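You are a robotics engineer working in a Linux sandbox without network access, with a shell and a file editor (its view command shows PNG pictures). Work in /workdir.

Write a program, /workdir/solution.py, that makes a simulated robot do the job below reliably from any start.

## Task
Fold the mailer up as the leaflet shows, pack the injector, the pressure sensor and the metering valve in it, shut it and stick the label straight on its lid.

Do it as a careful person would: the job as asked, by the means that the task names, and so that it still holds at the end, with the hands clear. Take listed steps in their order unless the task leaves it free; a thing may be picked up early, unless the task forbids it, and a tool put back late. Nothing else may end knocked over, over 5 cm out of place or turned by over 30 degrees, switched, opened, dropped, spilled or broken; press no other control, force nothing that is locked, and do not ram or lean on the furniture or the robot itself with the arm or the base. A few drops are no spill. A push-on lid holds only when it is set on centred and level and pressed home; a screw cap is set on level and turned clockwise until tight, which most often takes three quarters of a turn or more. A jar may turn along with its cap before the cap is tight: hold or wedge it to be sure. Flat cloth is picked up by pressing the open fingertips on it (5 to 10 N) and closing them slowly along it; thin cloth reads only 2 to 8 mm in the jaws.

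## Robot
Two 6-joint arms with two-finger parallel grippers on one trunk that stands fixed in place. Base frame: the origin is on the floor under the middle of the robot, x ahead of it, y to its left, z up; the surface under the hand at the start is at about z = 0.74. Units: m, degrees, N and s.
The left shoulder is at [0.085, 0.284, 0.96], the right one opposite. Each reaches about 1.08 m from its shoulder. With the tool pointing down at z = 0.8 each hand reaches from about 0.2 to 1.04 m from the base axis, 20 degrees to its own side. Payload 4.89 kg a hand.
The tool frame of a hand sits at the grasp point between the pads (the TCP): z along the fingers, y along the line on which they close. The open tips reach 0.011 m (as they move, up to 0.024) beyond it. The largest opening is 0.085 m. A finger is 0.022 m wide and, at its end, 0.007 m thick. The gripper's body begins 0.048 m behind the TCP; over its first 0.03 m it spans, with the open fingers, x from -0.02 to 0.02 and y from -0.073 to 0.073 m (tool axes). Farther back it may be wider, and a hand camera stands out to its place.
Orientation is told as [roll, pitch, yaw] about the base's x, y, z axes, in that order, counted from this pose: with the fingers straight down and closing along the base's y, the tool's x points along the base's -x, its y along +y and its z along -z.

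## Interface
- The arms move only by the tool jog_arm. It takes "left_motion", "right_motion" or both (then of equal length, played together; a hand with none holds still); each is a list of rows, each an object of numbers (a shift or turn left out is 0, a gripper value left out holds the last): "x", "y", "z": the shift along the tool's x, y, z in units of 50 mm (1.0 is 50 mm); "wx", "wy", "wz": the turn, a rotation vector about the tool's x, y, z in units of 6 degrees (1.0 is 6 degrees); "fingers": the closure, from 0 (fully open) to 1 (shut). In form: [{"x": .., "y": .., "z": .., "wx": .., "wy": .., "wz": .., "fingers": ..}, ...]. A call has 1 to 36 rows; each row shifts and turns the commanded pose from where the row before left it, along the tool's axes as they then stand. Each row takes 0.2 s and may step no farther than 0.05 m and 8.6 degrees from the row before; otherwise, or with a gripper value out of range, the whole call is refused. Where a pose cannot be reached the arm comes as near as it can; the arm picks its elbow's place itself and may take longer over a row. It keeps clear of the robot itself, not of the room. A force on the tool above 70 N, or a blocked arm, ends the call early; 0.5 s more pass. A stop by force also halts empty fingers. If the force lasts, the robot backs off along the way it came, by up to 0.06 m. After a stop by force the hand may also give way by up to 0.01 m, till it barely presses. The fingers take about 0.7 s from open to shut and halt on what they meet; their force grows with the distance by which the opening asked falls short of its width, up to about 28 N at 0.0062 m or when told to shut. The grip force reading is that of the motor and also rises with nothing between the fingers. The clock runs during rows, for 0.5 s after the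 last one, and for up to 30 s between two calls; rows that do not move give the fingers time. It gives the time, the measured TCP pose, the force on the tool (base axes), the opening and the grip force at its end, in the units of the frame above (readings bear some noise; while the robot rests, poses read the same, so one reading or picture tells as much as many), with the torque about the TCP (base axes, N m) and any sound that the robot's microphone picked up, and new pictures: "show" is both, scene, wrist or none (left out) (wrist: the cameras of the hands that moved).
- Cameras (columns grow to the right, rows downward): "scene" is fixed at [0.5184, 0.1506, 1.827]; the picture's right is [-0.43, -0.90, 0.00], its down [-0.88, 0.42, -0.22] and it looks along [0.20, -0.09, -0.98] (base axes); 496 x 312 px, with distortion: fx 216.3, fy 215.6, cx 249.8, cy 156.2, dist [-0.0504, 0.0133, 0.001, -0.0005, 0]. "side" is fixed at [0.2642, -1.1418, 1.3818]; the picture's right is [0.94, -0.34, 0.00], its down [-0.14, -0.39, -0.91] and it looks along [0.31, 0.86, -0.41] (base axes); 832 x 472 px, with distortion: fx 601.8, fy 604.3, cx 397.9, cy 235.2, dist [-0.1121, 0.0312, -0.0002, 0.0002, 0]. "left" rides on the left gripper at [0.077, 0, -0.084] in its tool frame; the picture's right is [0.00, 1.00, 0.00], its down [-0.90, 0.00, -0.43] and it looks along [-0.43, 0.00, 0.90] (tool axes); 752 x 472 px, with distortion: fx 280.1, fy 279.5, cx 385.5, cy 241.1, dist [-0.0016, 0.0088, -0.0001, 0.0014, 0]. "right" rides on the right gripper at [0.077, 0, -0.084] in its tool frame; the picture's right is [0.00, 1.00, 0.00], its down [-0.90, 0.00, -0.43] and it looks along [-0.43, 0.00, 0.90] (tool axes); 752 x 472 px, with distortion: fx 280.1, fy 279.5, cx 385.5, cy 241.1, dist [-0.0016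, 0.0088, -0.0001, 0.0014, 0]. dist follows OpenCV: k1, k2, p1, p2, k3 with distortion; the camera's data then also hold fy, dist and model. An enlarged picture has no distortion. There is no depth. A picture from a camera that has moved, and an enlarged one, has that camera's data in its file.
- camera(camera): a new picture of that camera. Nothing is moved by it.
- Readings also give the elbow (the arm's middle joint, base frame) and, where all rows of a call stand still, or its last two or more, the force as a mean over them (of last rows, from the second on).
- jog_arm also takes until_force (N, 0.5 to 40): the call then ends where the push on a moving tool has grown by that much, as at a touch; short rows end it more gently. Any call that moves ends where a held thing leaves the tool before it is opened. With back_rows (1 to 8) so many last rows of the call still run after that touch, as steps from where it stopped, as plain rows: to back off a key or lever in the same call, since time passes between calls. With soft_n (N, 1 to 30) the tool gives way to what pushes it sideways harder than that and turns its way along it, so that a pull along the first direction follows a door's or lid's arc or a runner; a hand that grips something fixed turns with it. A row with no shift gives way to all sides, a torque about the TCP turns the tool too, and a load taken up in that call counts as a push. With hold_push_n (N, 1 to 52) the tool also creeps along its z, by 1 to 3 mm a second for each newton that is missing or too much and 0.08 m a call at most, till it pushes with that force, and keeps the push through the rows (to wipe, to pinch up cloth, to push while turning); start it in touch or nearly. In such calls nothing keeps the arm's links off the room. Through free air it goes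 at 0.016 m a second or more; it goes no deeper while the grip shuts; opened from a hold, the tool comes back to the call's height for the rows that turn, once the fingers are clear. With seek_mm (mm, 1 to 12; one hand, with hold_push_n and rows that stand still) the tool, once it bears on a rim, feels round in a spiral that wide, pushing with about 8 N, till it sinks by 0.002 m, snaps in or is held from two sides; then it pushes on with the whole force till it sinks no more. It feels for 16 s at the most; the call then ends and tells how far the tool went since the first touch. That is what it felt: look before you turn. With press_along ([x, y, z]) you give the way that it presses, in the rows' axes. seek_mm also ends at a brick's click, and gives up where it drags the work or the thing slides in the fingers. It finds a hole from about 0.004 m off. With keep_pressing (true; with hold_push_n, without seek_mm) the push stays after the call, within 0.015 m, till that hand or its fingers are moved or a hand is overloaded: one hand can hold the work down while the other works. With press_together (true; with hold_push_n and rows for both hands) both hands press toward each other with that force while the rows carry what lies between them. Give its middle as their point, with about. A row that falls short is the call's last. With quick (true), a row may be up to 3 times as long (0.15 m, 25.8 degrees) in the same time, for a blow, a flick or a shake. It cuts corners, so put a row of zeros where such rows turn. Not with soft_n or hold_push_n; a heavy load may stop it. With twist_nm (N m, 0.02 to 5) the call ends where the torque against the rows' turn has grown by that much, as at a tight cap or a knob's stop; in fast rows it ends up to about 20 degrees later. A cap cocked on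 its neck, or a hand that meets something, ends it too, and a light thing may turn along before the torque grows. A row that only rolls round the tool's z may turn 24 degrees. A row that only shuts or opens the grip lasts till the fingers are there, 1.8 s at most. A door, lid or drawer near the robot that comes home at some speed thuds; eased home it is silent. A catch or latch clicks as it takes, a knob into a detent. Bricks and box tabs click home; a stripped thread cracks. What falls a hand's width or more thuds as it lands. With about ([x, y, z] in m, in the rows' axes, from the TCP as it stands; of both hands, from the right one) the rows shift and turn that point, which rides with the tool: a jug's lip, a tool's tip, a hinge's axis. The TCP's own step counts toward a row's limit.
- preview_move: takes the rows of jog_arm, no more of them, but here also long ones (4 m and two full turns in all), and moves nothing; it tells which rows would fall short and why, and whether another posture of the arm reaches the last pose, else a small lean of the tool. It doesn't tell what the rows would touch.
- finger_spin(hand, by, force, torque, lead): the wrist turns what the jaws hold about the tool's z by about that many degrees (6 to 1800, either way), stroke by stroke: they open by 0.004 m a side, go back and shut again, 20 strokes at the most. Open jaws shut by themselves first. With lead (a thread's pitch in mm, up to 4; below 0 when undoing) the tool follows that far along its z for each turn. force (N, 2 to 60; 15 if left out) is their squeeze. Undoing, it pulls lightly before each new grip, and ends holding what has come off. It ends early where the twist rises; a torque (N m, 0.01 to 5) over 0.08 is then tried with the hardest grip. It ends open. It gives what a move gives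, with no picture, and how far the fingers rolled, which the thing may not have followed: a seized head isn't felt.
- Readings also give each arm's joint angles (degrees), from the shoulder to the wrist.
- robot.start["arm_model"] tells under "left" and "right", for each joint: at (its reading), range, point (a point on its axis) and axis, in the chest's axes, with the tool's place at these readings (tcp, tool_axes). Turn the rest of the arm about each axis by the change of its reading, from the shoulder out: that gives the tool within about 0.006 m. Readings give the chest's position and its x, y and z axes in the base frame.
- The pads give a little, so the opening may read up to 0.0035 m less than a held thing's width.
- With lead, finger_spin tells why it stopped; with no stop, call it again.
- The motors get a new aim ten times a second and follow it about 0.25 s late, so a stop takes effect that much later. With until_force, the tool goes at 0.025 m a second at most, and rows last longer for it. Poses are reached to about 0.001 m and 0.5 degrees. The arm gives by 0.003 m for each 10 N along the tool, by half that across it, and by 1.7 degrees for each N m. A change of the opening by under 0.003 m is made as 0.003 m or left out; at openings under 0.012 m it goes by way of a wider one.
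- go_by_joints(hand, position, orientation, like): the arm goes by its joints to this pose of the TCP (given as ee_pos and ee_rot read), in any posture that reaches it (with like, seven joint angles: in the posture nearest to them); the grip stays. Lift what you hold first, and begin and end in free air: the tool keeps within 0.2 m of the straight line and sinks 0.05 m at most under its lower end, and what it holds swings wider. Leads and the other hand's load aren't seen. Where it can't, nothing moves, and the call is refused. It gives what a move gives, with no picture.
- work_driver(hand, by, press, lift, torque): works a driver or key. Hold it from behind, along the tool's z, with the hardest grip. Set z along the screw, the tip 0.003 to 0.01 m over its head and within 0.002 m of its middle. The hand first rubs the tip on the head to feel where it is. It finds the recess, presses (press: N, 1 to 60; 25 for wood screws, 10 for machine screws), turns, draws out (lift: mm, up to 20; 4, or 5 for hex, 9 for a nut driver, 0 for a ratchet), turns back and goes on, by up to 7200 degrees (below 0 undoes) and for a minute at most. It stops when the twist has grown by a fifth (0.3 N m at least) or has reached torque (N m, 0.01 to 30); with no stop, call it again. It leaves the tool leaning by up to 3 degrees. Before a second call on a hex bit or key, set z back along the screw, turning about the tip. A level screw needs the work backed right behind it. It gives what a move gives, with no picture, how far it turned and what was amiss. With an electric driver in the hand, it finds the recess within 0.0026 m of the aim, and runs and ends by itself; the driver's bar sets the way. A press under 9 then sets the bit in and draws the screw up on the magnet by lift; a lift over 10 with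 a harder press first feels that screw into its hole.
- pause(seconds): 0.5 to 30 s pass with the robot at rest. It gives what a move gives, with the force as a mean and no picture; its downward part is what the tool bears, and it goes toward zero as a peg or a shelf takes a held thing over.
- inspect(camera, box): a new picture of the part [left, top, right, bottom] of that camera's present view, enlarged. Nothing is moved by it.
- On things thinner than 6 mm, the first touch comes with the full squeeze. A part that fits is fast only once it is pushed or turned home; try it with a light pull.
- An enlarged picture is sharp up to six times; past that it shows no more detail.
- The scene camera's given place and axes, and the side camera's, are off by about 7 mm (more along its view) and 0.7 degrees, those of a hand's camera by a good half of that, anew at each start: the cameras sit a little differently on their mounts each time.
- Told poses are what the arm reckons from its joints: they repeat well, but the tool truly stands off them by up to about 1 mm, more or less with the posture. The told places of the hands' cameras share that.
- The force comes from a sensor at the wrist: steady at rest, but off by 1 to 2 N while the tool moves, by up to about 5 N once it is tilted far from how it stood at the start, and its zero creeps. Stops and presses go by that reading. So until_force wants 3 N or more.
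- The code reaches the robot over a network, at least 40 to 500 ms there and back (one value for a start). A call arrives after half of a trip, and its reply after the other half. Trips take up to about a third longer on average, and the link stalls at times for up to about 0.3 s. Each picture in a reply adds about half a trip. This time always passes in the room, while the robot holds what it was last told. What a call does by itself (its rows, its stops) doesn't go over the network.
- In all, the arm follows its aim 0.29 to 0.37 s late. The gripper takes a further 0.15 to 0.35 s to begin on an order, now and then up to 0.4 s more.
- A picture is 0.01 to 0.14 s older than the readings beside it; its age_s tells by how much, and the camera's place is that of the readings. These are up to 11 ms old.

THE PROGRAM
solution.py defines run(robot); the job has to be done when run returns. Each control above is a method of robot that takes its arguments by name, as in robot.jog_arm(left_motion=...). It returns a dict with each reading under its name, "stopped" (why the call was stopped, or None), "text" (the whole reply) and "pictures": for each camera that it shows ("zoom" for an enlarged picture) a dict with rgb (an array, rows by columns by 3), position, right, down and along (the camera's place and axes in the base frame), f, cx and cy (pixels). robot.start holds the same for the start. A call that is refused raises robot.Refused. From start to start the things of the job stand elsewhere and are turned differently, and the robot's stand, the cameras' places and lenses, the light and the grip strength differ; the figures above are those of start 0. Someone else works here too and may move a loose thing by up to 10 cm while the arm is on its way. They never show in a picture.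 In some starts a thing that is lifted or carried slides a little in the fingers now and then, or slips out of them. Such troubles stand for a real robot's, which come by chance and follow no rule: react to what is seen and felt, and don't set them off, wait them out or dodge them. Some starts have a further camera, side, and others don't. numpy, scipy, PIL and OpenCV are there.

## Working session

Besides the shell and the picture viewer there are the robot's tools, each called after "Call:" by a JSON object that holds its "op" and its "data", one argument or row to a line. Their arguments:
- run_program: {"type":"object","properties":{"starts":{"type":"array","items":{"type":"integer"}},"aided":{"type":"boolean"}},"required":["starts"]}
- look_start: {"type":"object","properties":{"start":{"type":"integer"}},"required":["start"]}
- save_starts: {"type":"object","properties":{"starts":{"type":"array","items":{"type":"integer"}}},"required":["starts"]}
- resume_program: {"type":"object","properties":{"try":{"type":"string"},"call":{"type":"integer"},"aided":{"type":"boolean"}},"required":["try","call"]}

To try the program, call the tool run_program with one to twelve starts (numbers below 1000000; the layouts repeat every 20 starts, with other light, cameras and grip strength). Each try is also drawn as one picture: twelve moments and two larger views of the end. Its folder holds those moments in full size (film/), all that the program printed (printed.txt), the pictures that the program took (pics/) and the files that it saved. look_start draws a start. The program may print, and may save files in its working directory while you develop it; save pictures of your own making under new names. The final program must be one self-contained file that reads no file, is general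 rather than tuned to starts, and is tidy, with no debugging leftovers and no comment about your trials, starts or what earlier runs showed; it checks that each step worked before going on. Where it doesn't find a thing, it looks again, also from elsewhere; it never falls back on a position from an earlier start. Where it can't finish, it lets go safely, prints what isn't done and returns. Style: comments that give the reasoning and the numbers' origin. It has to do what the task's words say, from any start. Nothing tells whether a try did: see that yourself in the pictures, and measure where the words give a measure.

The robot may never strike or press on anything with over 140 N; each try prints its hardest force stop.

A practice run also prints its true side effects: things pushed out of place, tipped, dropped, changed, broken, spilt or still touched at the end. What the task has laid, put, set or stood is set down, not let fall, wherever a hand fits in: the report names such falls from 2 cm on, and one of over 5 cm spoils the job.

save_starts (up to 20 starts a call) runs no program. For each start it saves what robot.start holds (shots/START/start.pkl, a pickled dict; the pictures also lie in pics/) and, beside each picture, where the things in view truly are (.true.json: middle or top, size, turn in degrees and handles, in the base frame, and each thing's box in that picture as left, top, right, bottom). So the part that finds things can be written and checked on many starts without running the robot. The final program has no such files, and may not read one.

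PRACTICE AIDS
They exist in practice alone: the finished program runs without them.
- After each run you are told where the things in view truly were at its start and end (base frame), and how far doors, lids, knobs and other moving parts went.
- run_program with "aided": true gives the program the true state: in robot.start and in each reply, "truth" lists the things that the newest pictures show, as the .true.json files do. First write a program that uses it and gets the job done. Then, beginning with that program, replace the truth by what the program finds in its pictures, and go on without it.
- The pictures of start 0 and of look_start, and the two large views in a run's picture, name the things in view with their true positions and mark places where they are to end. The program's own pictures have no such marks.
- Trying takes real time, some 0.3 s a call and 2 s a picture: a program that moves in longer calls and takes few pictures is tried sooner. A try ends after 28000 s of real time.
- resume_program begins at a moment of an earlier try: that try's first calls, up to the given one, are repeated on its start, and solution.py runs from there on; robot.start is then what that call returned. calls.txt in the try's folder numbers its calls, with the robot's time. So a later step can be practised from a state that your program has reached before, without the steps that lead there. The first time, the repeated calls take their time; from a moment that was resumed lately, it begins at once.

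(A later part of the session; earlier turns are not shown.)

```bash
cd /workdir && cat src/lib.py src/box.py src/walls.py
```

```text
import math, pickle
import numpy as np, cv2
from scipy.spatial.transform import Rotation as Rot

DOWN = np.diag([-1.0, 1.0, -1.0])

def rot(axis, deg):
    a = np.asarray({'x': (1, 0, 0), 'y': (0, 1, 0), 'z': (0, 0, 1)}[axis] if isinstance(axis, str) else axis, float)
    return Rot.from_rotvec(a / np.linalg.norm(a) * math.radians(deg)).as_matrix()

def from_rpy(r, p, y):
    return rot('z', y) @ rot('y', p) @ rot('x', r) @ DOWN

def to_rpy(R):
    return Rot.from_matrix(R @ DOWN.T).as_euler('xyz', degrees=True)

def V(*a):
    return np.array(a, float)

class Rig:
    def __init__(s, robot):
        s.robot = robot
        s.last = robot.start
        s.cmd = {h: s.pose(h) for h in ('left', 'right')}
        s.truth = {}
        s.note(robot.start)
    def note(s, r):
        for t in r.get('truth') or []:
            s.truth[t['name']] = t
    def pose(s, h):
        return V(*s.last[h + '_ee_pos']), from_rpy(*s.last[h + '_ee_rot'])
    def force(s, h):
        return V(*s.last[h + '_contact_force'])
    def gap(s, h):
        return s.last[h + '_finger_gap']
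    def sync(s, h):
        s.cmd[h] = s.pose(h)
    def move(s, left=None, right=None, step=0.04, turn=8.0, **kw):
        """paths: lists of (p, R, closure) with None for 'as before'"""
        paths = {h: p for h, p in (('left', left), ('right', right)) if p is not None}
        n = max(len(p) for p in paths.values())
        rows = {h: [] for h in paths}
        cur = {h: s.cmd[h] for h in paths}
        for i in range(n):
            seg, k = {}, 1
            for h, path in paths.items():
                w = tuple(path[i]) + (None,) * 3 if i < len(path) else (None,) * 3
                p0, R0 = cur[h]
                p1 = p0 if w[0] is None else np.asarray(w[0], float)
                R1 = R0 if w[1] is None else w[1]
                rv = Rot.from_matrix(R0.T @ R1).as_rotvec()
                k = max(k, math.ceil(np.linalg.norm(p1 - p0) / step - 1e-6), math.ceil(np.degrees(np.linalg.norm(rv)) / turn - 1e-6))
                seg[h] = (p0, R0, p1, rv, w[2]); cur[h] = (p1, R1)
            for h, (p0, R0, p1, rv, g) in seg.items():
                for j in range(k):
                    R = R0 @ Rot.from_rotvec(rv * j / k).as_matrix()
                    d = R.T @ (p1 - p0) / k / 0.05
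                    w = np.degrees(rv) / k / 6
                    row = dict(zip(('x', 'y', 'z', 'wx', 'wy', 'wz'), map(float, np.r_[d, w])))
                    if g is not None:
                        row['fingers'] = float(g)
                    rows[h].append(row)
        N = len(next(iter(rows.values())))
        for a in range(0, N, 36):
            r = s.robot.jog_arm(**{h + '_motion': rows[h][a:a + 36] for h in rows}, **kw)
            s.last = r; s.note(r)
            extra = [l[:200] for l in r['text'].split('\n') if not l.startswith(('left_', 'right_', 'chest', 'clock', 'left joints', 'right joints'))]
            if extra: print('   >>', extra)
            elif r['stopped']: print('   >>', r['stopped'])
            if r['stopped']:
                for h in paths: s.sync(h)
                return r
        s.cmd.update(cur)
        return r
    def say(s, tag='', hands=('left', 'right')):
        r = s.last
        out = f"[{tag}] t={r['clock']}"
        for h in ([hands] if isinstance(hands, str) else hands):
            e = (s.pose(h)[0] - s.cmd[h][0]) * 1000
            out += f" | {h[0].upper()} {r[h+'_ee_pos']} {r[h+'_ee_rot']} e={np.round(e,1).tolist()} F={r[h+'_contact_force']} g={r[h+'_finger_gap']}"
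        if r['stopped']: out += ' STOP: ' + str(r['stopped'])[:70]
        extra = [l for l in r['text'].split('\n') if not l.startswith(('left_', 'right_', 'chest', 'clock', 'left joints', 'right joints', 'stopped'))]
        print(out, extra if extra else '')
    def angles(s, r=None):
        r = r or s.last
        print('   ang:', {t['name'][7:]: t['now'] for t in r.get('truth') or [] if abs(t.get('now', 0)) > 0.9}, [(t['centre'], t['yaw'], t['tilt']) for t in r.get('truth') or [] if t['name'] == 'mailer'])

SHUT, PAD_X, PAD_Y = 1.0, 11.0, 6.7
def sind(a): return math.sin(math.radians(a))
def cosd(a): return math.cos(math.radians(a))
def reach_of_tips(gap):
    return 10.5 + math.sqrt(57.5 ** 2 - (gap / 2 - 5.7) ** 2) - 44

def tool(az=0, lean=0, spin=0):
    """tool axes in the box frame; az: where the wrist leans to (0 right, 90 back)"""
    return rot(V(-sind(az), cosd(az), 0), lean) @ rot('z', 90 + spin) @ DOWN

class Frame:
    def __init__(s, xy, yaw, z=0.74):
        s.o, s.yaw, s.B = V(xy[0], xy[1], z), yaw, rot('z', yaw)
    def world(s, p):
        return s.o + s.B @ np.asarray(p, float) / 1000
    def local(s, p):
        return s.B.T @ (np.asarray(p, float) - s.o) * 1000
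    def at(s, p, T, gap=0.0, on=None, finger=None):
        """finger: a direction that picks the one finger whose tip is meant"""
        p = np.asarray(p, float)
        half = PAD_Y + gap / 2 if finger is None else PAD_Y / 2
        if on is not None:
            n = np.asarray(on, float)
            p = p + n * (PAD_X * abs(n @ T[:, 0]) + half * abs(n @ T[:, 1]))
        if finger is not None:
            p = p - T[:, 1] * np.sign(T[:, 1] @ np.asarray(finger, float)) * (gap + PAD_Y) / 2
        return s.world(p - T[:, 2] * reach_of_tips(gap)), s.B @ T, 1 - gap / 85
UP = V(0, 0, 1)
def truth_frame(g):
    t = g.truth['mailer']
    return Frame(t['centre'], t['yaw'])
def dbg(g, tag, az=30, el=25, pic=1, **kw):
    r = g.last
    short = lambda n: ''.join(w[0] for w in n.split()[1:]) if n.count(' ') > 1 else n[7:]
    ang = ' '.join(f"{short(t['name'])}={t['now']:.0f}" for t in r.get('truth') or [] if abs(t.get('now', 0)) > 1.5)
    box = [f"({t['centre'][0]:.3f} {t['centre'][1]:.3f} {t['yaw']} t{t['tilt']})" for t in r.get('truth') or [] if t['name'] == 'mailer']
    hands = ' '.join(f"{h[0].upper()} F{np.round(g.force(h)).astype(int).tolist()} e{np.linalg.norm(g.pose(h)[0] - g.cmd[h][0]) * 1000:.0f} g{g.gap(h) * 1000:.0f}" for h in ('left', 'right'))
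    print(f"[{tag}] t={r['clock']:.0f} {ang} {''.join(box)} {hands}")
    if 'SIM' in globals():
        g.robot.contacts()
        if pic: g.robot.shot(tag, az, el, **kw)
    elif pic == 2:
        c = g.side = getattr(g, 'side', None) or (g.robot.start.get('pictures') or {}).get('side') or g.robot.camera(camera='side')['pictures']['side']
        b = truth_frame(g); p = b.world(kw.get('at', (0, 0, 50))) - V(*c['position']); z = p @ c['along']
        x, y, w = c['f'] * (p @ c['right']) / z + c['cx'], c['f'] * (p @ c['down']) / z + c['cy'], kw.get('span', 0.5) / z * c['f'] / 2
        g.robot.inspect(camera='side', box=[int(x - w), int(y - w * 0.63), int(x + w), int(y + w * 0.63)])
def save(g, name):
    if 'SIM' in globals(): g.robot.save(name)

HAND = {1: 'right', -1: 'left'}
def long_wall(side, angle, r, u):
    """point on the outer face of a long wall (side +1 back, -1 front) and that face's normal"""
    d, n = V(0, side * cosd(angle), sind(angle)), V(0, side * sind(angle), -cosd(angle))
    return V(u, side * 49.2, 1.45) + r * d + 1.45 * n, n

def sided(s, az, lean, spin=0):
    return tool(az if s > 0 else 180 - az, lean, s * spin)

def park(b, s):
    return b.at((s * 170, -40, 190), sided(s, 0, 15))

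def back_wall(g, b, edge):
    TR, TL, TB = tool(-90, 40), tool(180, 52), tool(160, 50, 4)
    tilt = 12
    def over(a, up=0):
        n = V(0, -sind(a), cosd(a))
        return b.at(V(-20, edge, 0) + (edge + 78) * V(0, -cosd(a), -sind(a)) + (2.9 + up) * n, TR, on=n)
    def scoop(u, z):
        return b.at((u, 211, z), TL, 85, on=UP, finger=-UP)
    g.move(right=[over(0, 110), over(0, 10)], left=[scoop(-115, 110), scoop(-115, 3)])
    g.move(right=[over(0)] + [over(a) for a in range(3, tilt + 1, 3)]); dbg(g, 'tilt', pic=0)
    g.move(left=[scoop(-72, 3)])
    TH = tool(-90, 58)
    g.move(right=[over(a) for a in range(tilt - 3, -1, -3)] + [over(0, 20), b.at((-20, 0, 25), TH, on=UP), b.at((-20, 0, 8), TH, on=UP)]); dbg(g, 'rest', pic=0)
    g.move(right=[b.at((-20, 0, -4), TH, on=UP)], step=0.004); dbg(g, 'held', pic=2)
    def lift(a, r=163, T=TL):
        p, n = long_wall(1, a, r, -72)
        return b.at(p + n * 16 * cosd(a), T, 85, on=n, finger=-UP)
    def push(a, r, u=-70, T=TB):
        p, n = long_wall(1, a, r, u)
        return b.at(p, T, on=n)
    g.move(left=[lift(a) for a in (15, 30, 45, 60, 75)] + [lift(90, 163, TB)]); dbg(g, '90', pic=0)
    g.move(left=[lift(92, 95, TB), (None, None, SHUT)]); dbg(g, 'shut', pic=0)
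    g.move(left=[push(94, 42)] + [push(a, 42) for a in (105, 120, 130, 140, 146)]); dbg(g, '146', pic=2)
    g.move(left=[push(a, 42) for a in (130, 110, 90, 72)] + [push(66, 42), push(66, 55, -175), b.at((-175, -10, 110), sided(-1, 0, 35))])
    g.move(right=[b.at((-20, 0, 15), TH, on=UP), b.at((20, -130, 70), tool(-90, 50))]); dbg(g, 'off', pic=0)

def hold(g, b, s, u, v=18, lean=10, force=40):
    T, h = tool(-90, lean), HAND[s]
    g.move(**{h: [b.at((s * u, v, 110), T, 85, on=UP), b.at((s * u, v, 8), T, 85, on=UP)]})
    g.move(**{h: [b.at((s * u, v, -4), T, 85, on=UP)]}, step=0.004)
    g.move(**{h: [()] * 5}, hold_push_n=force, press_along=(g.cmd[h][1].T @ -UP).tolist(), keep_pressing=True)

def unhold(g, b, s):
    h = HAND[s]
    g.sync(h)
    p, R = g.cmd[h]
    g.move(**{h: [(p + V(0, 0, 0.025),), ()]}, step=0.01)
    g.sync(h)
    g.move(**{h: [(p + V(0, 0, 0.11),), park(b, s)]})

def drag(g, b, to):
    T = tool()
    W = lambda f, s, z: (f.at((s * 185, 25, z), T)[0], DOWN, 1)
    g.move(left=[W(b, -1, 120), W(b, -1, 8)], right=[W(b, 1, 120), W(b, 1, 8)])
    g.move(left=[W(b, -1, -3)], right=[W(b, 1, -3)], step=0.003)
    n = max(2, int(np.linalg.norm(to.o - b.o) / 0.006), int(abs(to.yaw - b.yaw) / 2))
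    fs = [Frame(b.o + (to.o - b.o) * k, b.yaw + (to.yaw - b.yaw) * k) for k in np.linspace(0, 1, n + 1)[1:]]
    g.move(left=[W(f, -1, -3) for f in fs], right=[W(f, 1, -3) for f in fs]); dbg(g, 'dragged', pic=0)
    g.move(left=[W(to, -1, 10), W(to, -1, 120)], right=[W(to, 1, 10), W(to, 1, 120)])

def front_wall(g, b):
    hold(g, b, -1, 60)
    def push(a, lean, r=40):
        p, n = long_wall(-1, a, r, 20)
        return b.at(p, tool(-90, lean), on=n)
    T = tool(-90, 55)
    g.move(right=[b.at((20, -135, -25), T), b.at((20, -86, -25), T)] + [push(a, 55) for a in (0, 20, 40, 60, 80)] +
           [push(100, 45), push(120, 35), push(135, 30, 42), push(146, 30, 44)]); dbg(g, 'front')
    g.move(right=[push(a, 30, 42) for a in (125, 100, 75)] + [b.at((20, -95, 70), tool(-90, 30))]); dbg(g, 'front off', pic=0)

def ear_point(s, side, wall, fold, rho=30, h=16):
    hinge, n = long_wall(side, wall, h, s * 100.2)
    e, m = V(s, 0, 0) * cosd(fold) - n * sind(fold), V(s, 0, 0) * sind(fold) + n * cosd(fold)
    return hinge - 1.45 * n + rho * e + 1.45 * m, m

def ears(g, b, s):
    h = HAND[s]
    def at(side, wall, fold, az, lean, off=0):
        p, m = ear_point(s, side, wall, fold, rho=32, h=14)
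        return b.at(p + m * off, sided(s, az, lean), on=m)
    T = sided(s, -70, 28)
    g.move(**{h: [b.at((s * 135, -105, 90), T), b.at((s * 134, -80, 15), T)] +
              [at(-1, *w) for w in ((78, 10, -70, 28), (78, 40, -45, 30), (76, 70, -20, 30), (74, 100, 0, 28), (71, 130, 10, 18), (67, 155, 20, 8), (62, 175, 0, 0))]}); dbg(g, 'front ear', 60 * s + 180, 50, at=(s * 90, 0, 30), span=0.3)
    g.move(**{h: [at(-1, 76, 150, 0, 0, 8), b.at((s * 70, -15, 75), tool())]})
    T0 = sided(s, 10, 48)
    g.move(**{h: [b.at((s * 170, 0, 75), T0), b.at((s * 170, 88, 40), T0), b.at((s * 132, 84, 16), T0)] +
              [at(1, *w) for w in ((76, 10, 10, 48), (76, 40, 5, 46), (74, 70, -10, 40), (72, 100, -30, 30), (69, 130, -50, 20), (65, 155, -70, 15), (60, 175, -70, 15))]}); dbg(g, 'back ear', 60 * s, 50, at=(s * 90, 0, 30), span=0.3)
    g.move(**{h: [at(1, 74, 150, -70, 15, 8), b.at((s * 70, 10, 85), sided(s, -70, 15))]}); dbg(g, 'ears done', pic=2)
```

```bash
cd /workdir && cat src/roll.py src/lid.py src/pack.py src/label.py src/r8_label_ok.py
```

```text
def press(g, h, force, rows=5, **kw):
    g.move(**{h: [()] * rows}, hold_push_n=force, press_along=(g.cmd[h][1].T @ -UP).tolist(), **kw)

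def brace(g, b, s, force=30):
    h = HAND[s]
    def at(a, down):
        lean = min(10, max(0, (a - 69) * 0.45))
        v, z = 49.2 + 42.8 * cosd(a) - 31 * sind(a), 1.45 + 42.8 * sind(a) + 31 * cosd(a)
        return b.at((s * 100.2, 0.4 * lean, z - down), tool(-90, lean, 90 * s), 2 * (v - PAD_Y))
    g.move(**{h: [at(56, -60), at(56, -6)]})
    g.move(**{h: [at(56, 13)]}, step=0.004); dbg(g, 'on ears', pic=0)
    g.move(**{h: [at(a, 13) for a in (62, 68, 74, 80, 86, 91, 96)] + [()] * 4}); dbg(g, 'closed', pic=0)
    g.move(**{h: [at(93, 12), (), ()]})
    dbg(g, 'braced', 60, 20, pic=1, at=(s * 100, 0, 50), span=0.3)

def flap_point(s, outer, bend, rho, v=0):
    """point on the outside face of the inner end wall, and that face's normal"""
    d = lambda a: V(s * cosd(a), 0, sind(a))
    n = -d(outer + bend + 90)
    return V(s * 103.6, v, 1.45) + 53.1 * d(outer) + 6.6 * d(outer + bend / 2) + rho * d(outer + bend) + 1.45 * n, n

def on_flap(b, s, outer, bend, rho, v, az, lean, off=0):
    p, n = flap_point(s, outer, bend, rho, v)
    return b.at(p + off * n, sided(s, az, lean), on=n)

def raise_flap(g, b, s, edge):
    h = HAND[s]
    view = dict(az=10 * s, el=15, at=(s * 100, 0, 50), span=0.3)
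    T = sided(s, -90, 58)
    u = s * 192
    edge = (edge - b.world((u, 0, 0))[0]) * 1000 / b.B[0, 1]
    g.move(**{h: [b.at((u, -120, 110), T), b.at((u, -100, -20), T), b.at((u, edge - 12, -20), T), b.at((u, edge - 12, 0), T), b.at((u - s * 2, edge - 14, 20), T)] +
              [on_flap(b, s, *w) for w in ((35, 0, 30, -26, -80, 58), (50, 0, 30, -28, -60, 56), (65, 0, 32, -26, -40, 50), (80, 0, 36, -14, -20, 42), (97, 10, 38, 0, 0, 32), (104, 25, 38, 0, 0, 25))]}); dbg(g, 'raised', **view)
    g.move(**{h: [on_flap(b, s, *w) for w in ((90, 10, 38, 0, 0, 35), (70, 0, 38, 0, 0, 48), (50, 0, 42, 0, 0, 55, 5))] + [park(b, s)]}); dbg(g, 'rest', **view)

def tip(g, b, h):
    p, R = g.pose(h)
    return b.local(p + R[:, 2] * 0.0237)

def flat(s, lean, spin=None):
    return rot('x', 14) @ sided(s, 0, lean, -90 * s if spin is None else spin)

def roll_over(g, b, s):
    h = HAND[s]
    def at(outer, bend, rho, lean):
        p, n = flap_point(s, outer, bend, rho, -2)
        return b.at(p, flat(s, lean), on=n)
    g.move(**{h: [b.at((s * 228, -20, 140), flat(s, 30)), b.at((s * 222, -2, 36), flat(s, 42))] +
              [at(*w) for w in ((32, 4, 36, 42), (45, 6, 34, 44), (60, 3, 34, 44), (75, 6, 38, 42), (90, 12, 42, 36), (92, 45, 44, 28))]}); dbg(g, 'up', pic=1)
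    g.move(**{h: [at(91, 70, 43, 18), at(91, 90, 41, 8)]}); dbg(g, 'bent', pic=0)
    g.move(**{h: [at(91, 110, 38, 2), at(90, 135, 34, 0)]}); dbg(g, 'down', pic=1)

def latch(g, b, s, ease=False):
    h = HAND[s]
    home = lambda u, z, lean=0, dv=0: b.at((s * (u - PAD_X), dv - 2, z), flat(s, lean))
    push = lambda: -s * g.force(h) @ b.B[:, 0]
    here = lambda: (s * tip(g, b, h)[0] + PAD_X, tip(g, b, h)[2])
    g.move(**{h: [home(69, 24, -3), home(69, 12, -7), home(84, 13, -7)]}, step=0.005); dbg(g, f'foot {tip(g, b, h).round(1)}', pic=0)
    u = 84
    for k in range(8):
        was = here()[0]
        u += 6.5 if u < 95 else 2.5
        g.move(**{h: [home(u, min(here()[1] + 1.5, 17), -7)]}, step=0.004); dbg(g, f'foot {tip(g, b, h).round(1)}', pic=0)
        if push() > 11 and here()[0] > 94 and here()[0] - was < 1: break
    if ease:
        press(g, HAND[-s], 14, rows=8, keep_pressing=True); dbg(g, 'eased', pic=0)
    u, z = here()
    g.move(**{h: [home(u + 4, z, -7), home(u + 4, z - 13, -7), ()]}, step=0.003); dbg(g, f'drag {tip(g, b, h).round(1)}', pic=0)
    u, z = here()
    g.move(**{h: [home(u - 7, z + 2, -7), home(u - 14, z + 6), home(u - 14, 70)]}); dbg(g, 'off', pic=0)

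def press_top(g, b, s):
    h = HAND[s]
    at = lambda z: b.at((s * 98, 0.12 * max(0, 56 - z), z), flat(s, 0), on=UP)
    g.move(**{h: [at(68), at(56), at(38)]}, step=0.008); dbg(g, 'top', pic=0)
    g.move(**{h: [at(56), at(75)]})

def pin(g, b, s, force=40):
    h = HAND[s]
    at = lambda z: b.at((s * 72, 4, z), flat(s, 0, 90), on=UP)
    g.move(**{h: [(g.cmd[h][0] + V(0, 0, 0.04),), b.at((s * 95, -30, 120), tool(-90, 20)), at(100), at(10)]})
    g.move(**{h: [at(-4)]}, step=0.004)
    press(g, h, force, keep_pressing=True); dbg(g, 'pinned', pic=1)

def unbrace(g, b, s):
    h = HAND[s]
    g.sync(h); p, R = g.cmd[h]
    g.move(**{h: [(p + V(0, 0, 0.045),), ()]}, step=0.006)
    g.sync(h)
    g.move(**{h: [(p + V(0, 0, 0.12), None, SHUT)]}); dbg(g, 'free', pic=0)

def slide(g, s, by):
    h = HAND[s]
    p, R = g.cmd[h]
    g.move(**{h: [(p + by,)]}, step=0.006, hold_push_n=40, press_along=(R.T @ -UP).tolist())

HINGE = V(0, 49.2, 54.05)
def along(a): return V(0, -sind(a), cosd(a))
def crease(lid): return HINGE + 94.2 * along(lid)

def tuck(g, b, s):
    h = HAND[s]
    def at(lid, fold, gap=7, out=0):
        T = rot('x', lid + fold) @ sided(s, 0, 20, 90)
        return b.at(crease(lid) + V(s * 25, 0, 0) + (20 + out) * along(lid + fold), T, gap)
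    g.move(**{h: [b.at((s * 110, -20, 215), sided(s, 0, 20, 90), 40), at(0, 0, 40, 50), at(0, 0, 40), at(0, 0), (), ()]}); dbg(g, 'on tuck', 90 * s, 10, at=(0, 50, 110))
    g.move(**{h: [at(-50 * k, 138 * k) for k in np.linspace(0, 1, 13)[1:]]}); dbg(g, 'tuck', 90 * s, 10, at=(0, 50, 110))
    g.move(**{h: [at(-58, 128), at(-66, 115), at(-74, 100)]}); dbg(g, 'lid back', 90 * s, 10, at=(0, 50, 110))
    g.move(**{h: [at(-62, 90), at(-48, 80), at(-36, 72, 24), at(-34, 68, 24, 50)]}); dbg(g, 'tuck off', 90 * s, 10, at=(0, 50, 110), pic=2)

def wing(g, b, s):
    h = HAND[s]
    view = dict(az=0, el=60, at=(s * 90, 50, 100), span=0.3)
    root = HINGE + V(s * 91.5, 0, 52)
    def turned(a, gap=6, out=0):
        return b.at(root + (20 + out) * V(s * cosd(a), -sind(a), 0), sided(s, -a, 55, 90 - a), gap)
    def astride(u, front, back):
        return b.at(root + V(s * u, -(front + back) / 2, -3), sided(s, 0, 55, 90), front - back)
    g.move(**{h: [b.at((s * 185, 30, 190), sided(s, 0, 40, 90), 40), turned(0, 40, 45), turned(0, 40), turned(0), (), ()]}); dbg(g, 'on wing', **view)
    g.move(**{h: [turned(a) for a in range(8, 121, 8)]}); dbg(g, 'wing 120', **view)
    g.move(**{h: [turned(105), turned(90), turned(75, 12), turned(62, 24), turned(62, 24, 42)]}); dbg(g, 'wing rest', **view)
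    g.move(**{h: [astride(55, 26, -16), astride(20, 26, -16), astride(2, 25, -16), astride(-5, 23, -4), astride(-32, 21, -3)]}); dbg(g, 'wing 140', **view)
    g.move(**{h: [astride(-30, 5, -2), (), (), ()]}); dbg(g, 'wing 175', pic=0)
    g.move(**{h: [astride(-30, 24, -8), astride(-5, 26, -12), astride(20, 26, -12), astride(70, 26, -12)]}); dbg(g, 'wing off', **view, pic=2)

def steady(g, b, s, force=25):
    h = HAND[s]
    at = lambda z: b.at((s * 104, 0, z), sided(s, 0, 20, 90))
    g.move(**{h: [b.at((s * 150, -10, 170), sided(s, 0, 20, 90)), b.at((s * 115, 0, 85), sided(s, 0, 20, 90)), at(62)]})
    g.move(**{h: [at(51)]}, step=0.004)
    press(g, h, force, keep_pressing=True); dbg(g, 'steady', pic=0)

def shut(g, b, s):
    h = HAND[s]
    view = dict(az=90 * s, el=5, at=(0, 0, 100), span=0.35)
    def on_lid(lid, d=20): return crease(lid) - d * along(max(lid, 0)) + 1.45 * along(lid - 90)
    def behind(tip, lean, gap):
        """the inner edge of the back fingertip at a point"""
        return b.at(tip + V(-s * 5, 0, 1.5) + along(lean + 90) * gap / 2, rot('x', lean) @ sided(s, 0, 8, 90), gap)
    def vee(lid, fold):
        span = on_lid(lid) - crease(lid) - 27 * along(lid + fold) - 1.45 * along(lid + fold - 90)
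        return behind(on_lid(lid), math.degrees(math.atan2(span[2], span[1])), np.linalg.norm(span))
    g.move(**{h: [b.at((s * 40, 70, 225), sided(s, 0, 8, 90), 80), behind(on_lid(-45, -60), 0, 80), behind(on_lid(-45, 0), 0, 80)] +
              [behind(on_lid(a, d), 0, 80) for a, d in ((-30, 12), (-15, 12), (0, 12), (15, 16), (30, 20), (42, 20), (50, 20))]}); dbg(g, 'lid 50', **view)
    g.move(**{h: [behind(on_lid(50), -8, 80), behind(on_lid(50), -8, 43), (), vee(50, 70), vee(50, 85)]}); dbg(g, 'vee', **view)
    g.move(**{h: [vee(50, 100), vee(52, 112), vee(56, 120), ()]}); dbg(g, 'vee 56', **view)
    g.move(**{h: [vee(62, 119), vee(67, 116), vee(70, 113)]}); dbg(g, 'vee 70', **view)
    g.move(**{h: [behind(on_lid(72), 14, 46), behind(on_lid(80), 6, 55), behind(on_lid(87), 6, 55), behind(on_lid(94), 6, 55)]}); dbg(g, 'down', **view)
    g.move(**{h: [behind(on_lid(90) + 50 * UP, 8, 55)]}); dbg(g, 'let go', **view, pic=2)

def press_lid(g, b, s):
    h = HAND[s]
    at = lambda z: b.at((0, -34, z), sided(s, 0, 0, 90))
    g.move(**{h: [at(100), at(66)]})
    for z in (56, 52, 48):
        g.move(**{h: [at(z)]}, step=0.004); dbg(g, f'press {tip(g, b, h).round(1)}', pic=0)
    g.move(**{h: [at(60), at(110), park(b, s)]})

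def wrap(a): return (a + 180) % 360 - 180

# grip point from the part's middle (along it toward its plug, across it), height of its axis, width there; place in the box, lean
PARTS = {'metering valve': ((3, 0), 11, 22, (43, 21), 17),
         'pressure sensor': ((-2, 0), 12, 23, (-48, 22), 17),
         'injector': ((-10, -7.5), 11, 19, (4, -6), -2)}

def pack(g, b, name, xy, yaw):
    (du, dv), axis, width, (u, v), lean = PARTS[name]
    f = Frame(xy, yaw)
    turn = wrap(2 * yaw) / 2
    flip = round(wrap(yaw - turn))
    T = rot('z', turn - yaw) @ DOWN
    at = lambda z, gap: f.at((du, dv, z), T, gap)
    g.move(left=[at(110, 55), at(axis - 6, 55)[:2]][:1] + [at(40, 55), at(axis - 5, 55)])
    g.move(left=[at(axis - 6, width)[:2] + (SHUT,), (), (), ()], step=0.004); dbg(g, 'gripped', pic=0)
    g.move(left=[at(75, width)[:2], (), (), ()]); dbg(g, 'lifted', pic=0)
    print(g.last['left_contact_force'], g.last['left_ft_torque'])
    last = wrap(b.yaw + 180 - flip)
    T = rot('x', lean) @ rot('z', last - b.yaw) @ DOWN
    put = lambda z, gap=width: b.at(V(u, v, 2.9 + axis) + (z - 6) * along(lean), T, gap)
    p0, p1 = g.cmd['left'][0], b.at((-130, -12, 75), tool(), width)[0]
    g.move(left=[(p0 + (p1 - p0) * k, rot('z', turn + (last - turn) * k) @ DOWN) for k in (0.33, 0.67, 1)] + [put(70)[:2], put(14)[:2]]); dbg(g, 'over', pic=0)
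    g.move(left=[put(-3)[:2]], step=0.003, until_force=3.5); dbg(g, f'down {b.local(g.pose("left")[0] + g.pose("left")[1][:, 2] * reach_of_tips(width) / 1000).round(1)}', pic=0)
    g.move(left=[(None, None, 1 - (width + 6) / 85), ()]); dbg(g, 'open', pic=0)
    g.move(left=[put(75)[:2]], step=0.015)
    g.sync('left')
    g.move(left=[b.at((-130, -20, 130), T)[:2], (b.at((-200, -20, 130), T)[0], DOWN)], show='scene'); dbg(g, 'packed', pic=0)
    for n in PARTS: print('    ', n, truth_frame(g).local(g.truth[n]['centre']).round(), round(wrap(g.truth[n]['yaw'] - truth_frame(g).yaw)), g.truth[n]['tilt'])

def zoom_at(g, cam, P, span, pic=None):
    c = pic or g.robot.camera(camera=cam)['pictures'][cam]
    p = V(*P) - V(*c['position']); z = p @ c['along']
    x, y, w = c['f'] * (p @ c['right']) / z + c['cx'], c['f'] * (p @ c['down']) / z + c['cy'], span / z * c['f'] / 2
    r = g.robot.inspect(camera=cam, box=[int(x - w), int(y - w * 0.63), int(x + w), int(y + w * 0.63)]); g.note(r)
    return c
def lab(g, tag, b):
    t, d = g.truth['label'], g.truth['label feeder']
    print(f"   [{tag}] label {b.local(t['centre']).round()} yaw {t['yaw'] - b.yaw} tilt {t['tilt']} z {t['foot_top_z']} feeder {d['centre']} t{d['tilt']} RF {(b.B.T @ g.force('right')).round(1)} g {g.gap('right')} LF {g.last['left_contact_force']}")
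PITCH, GRIP = 25, V(43, -14.5, 2.1)
def run(robot):
    g = Rig(robot)
    g.note(robot.camera(camera='scene'))
    t = g.truth['label']
    f = Frame(t['centre'], t['yaw'], 0.8157)
    b = Frame((0.649, -0.032), -94)
    L = Frame(b.world((20, 0, 0)), b.yaw, 0.74 + 0.0545)
    R = rot('z', -90) @ tool(180, 50, -90)
    cam = L.world((0, -5, 10)) - R @ V(-0.43, 0, 0.9) * 0.28
    T = tool(-90, 90 - PITCH, 90)
    at = lambda f, d=(0, 0, 0), gap=0: f.at(GRIP + V(*d), T, gap)
    F = lambda tag: print(tag, (f.B.T @ g.force('right')).round(1), g.gap('right'))
    g.move(left=[(cam - R @ V(0.077, 0, -0.084), R, 0)], right=[(V(0.55, -0.33, 1.0), DOWN)])
    pic = robot.camera(camera='left')['pictures']['left']
    see = lambda tag: (zoom_at(g, 'left', L.world((0, 0, 10)), 0.17, pic), lab(g, tag, L), dbg(g, tag, pic=0))
    g.move(right=[f.at((43, -90, 110), tool(-90, 30, 90), 30), at(f, (0, -45, 25), 30), at(f, gap=30)]); F('at')
    g.move(right=[at(f), (), (), ()]); F('pinched')
    g.move(right=[at(f, (0, 0, 10))], step=0.002); F('up')
    g.move(right=[at(f, (0, 0, 40)), at(f, (0, -30, 70))], step=0.01); F('free')
    g.move(right=[at(L, (0, -10, 80)), at(L, (0, 0, 35))], step=0.02)
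    g.move(right=[at(L, (0, 4, 19)), at(L, (0, 1, 7))], step=0.004); see('down')
    TL = sided(-1, 0, 12, 90)
    dab = lambda u, v, z: L.at((u, v, z), TL, on=UP)
    def see(tag):
        g.note(robot.camera(camera='left')); lab(g, tag, L); dbg(g, tag, pic=0)
    g.move(left=[L.at((-90, 0, 110), sided(-1, 0, 25)), dab(-50, 8, 70), dab(-9, 8, 30), dab(-9, 8, 4)])
    g.move(left=[dab(-9, 8, -8), ()], step=0.003); see('pressed')
    g.move(right=[at(L, (0, 1, 7), 0)[:2] + (1 - 8 / 85,), (), ()]); see('open')
    for k in range(1, 9):
        g.move(right=[at(L, (0, 1 - 1.5 * k, 7), 0)[:2], ()]); print(k, (L.B.T @ g.force('right')).round(1), g.force('left'))
    see('out')
    g.move(right=[at(L, (0, -25, 12), 8)], step=0.003); see('out')
    g.move(right=[at(L, (0, -50, 60), 8), park(b, 1)]); see('away')
    g.move(left=[dab(-9, 8, 8)])
    for v in (20, 0, -20):
        for u in (-34, -11, 11, 34):
            g.move(left=[dab(u, v, 10), dab(u, v, -4), ()], step=0.02)
            print(g.force('left')[2], end=' ')
            g.move(left=[dab(u, v, 10)])
    g.move(left=[dab(34, -20, 60), L.at((20, 0, 130), tool())]); see('end')
```

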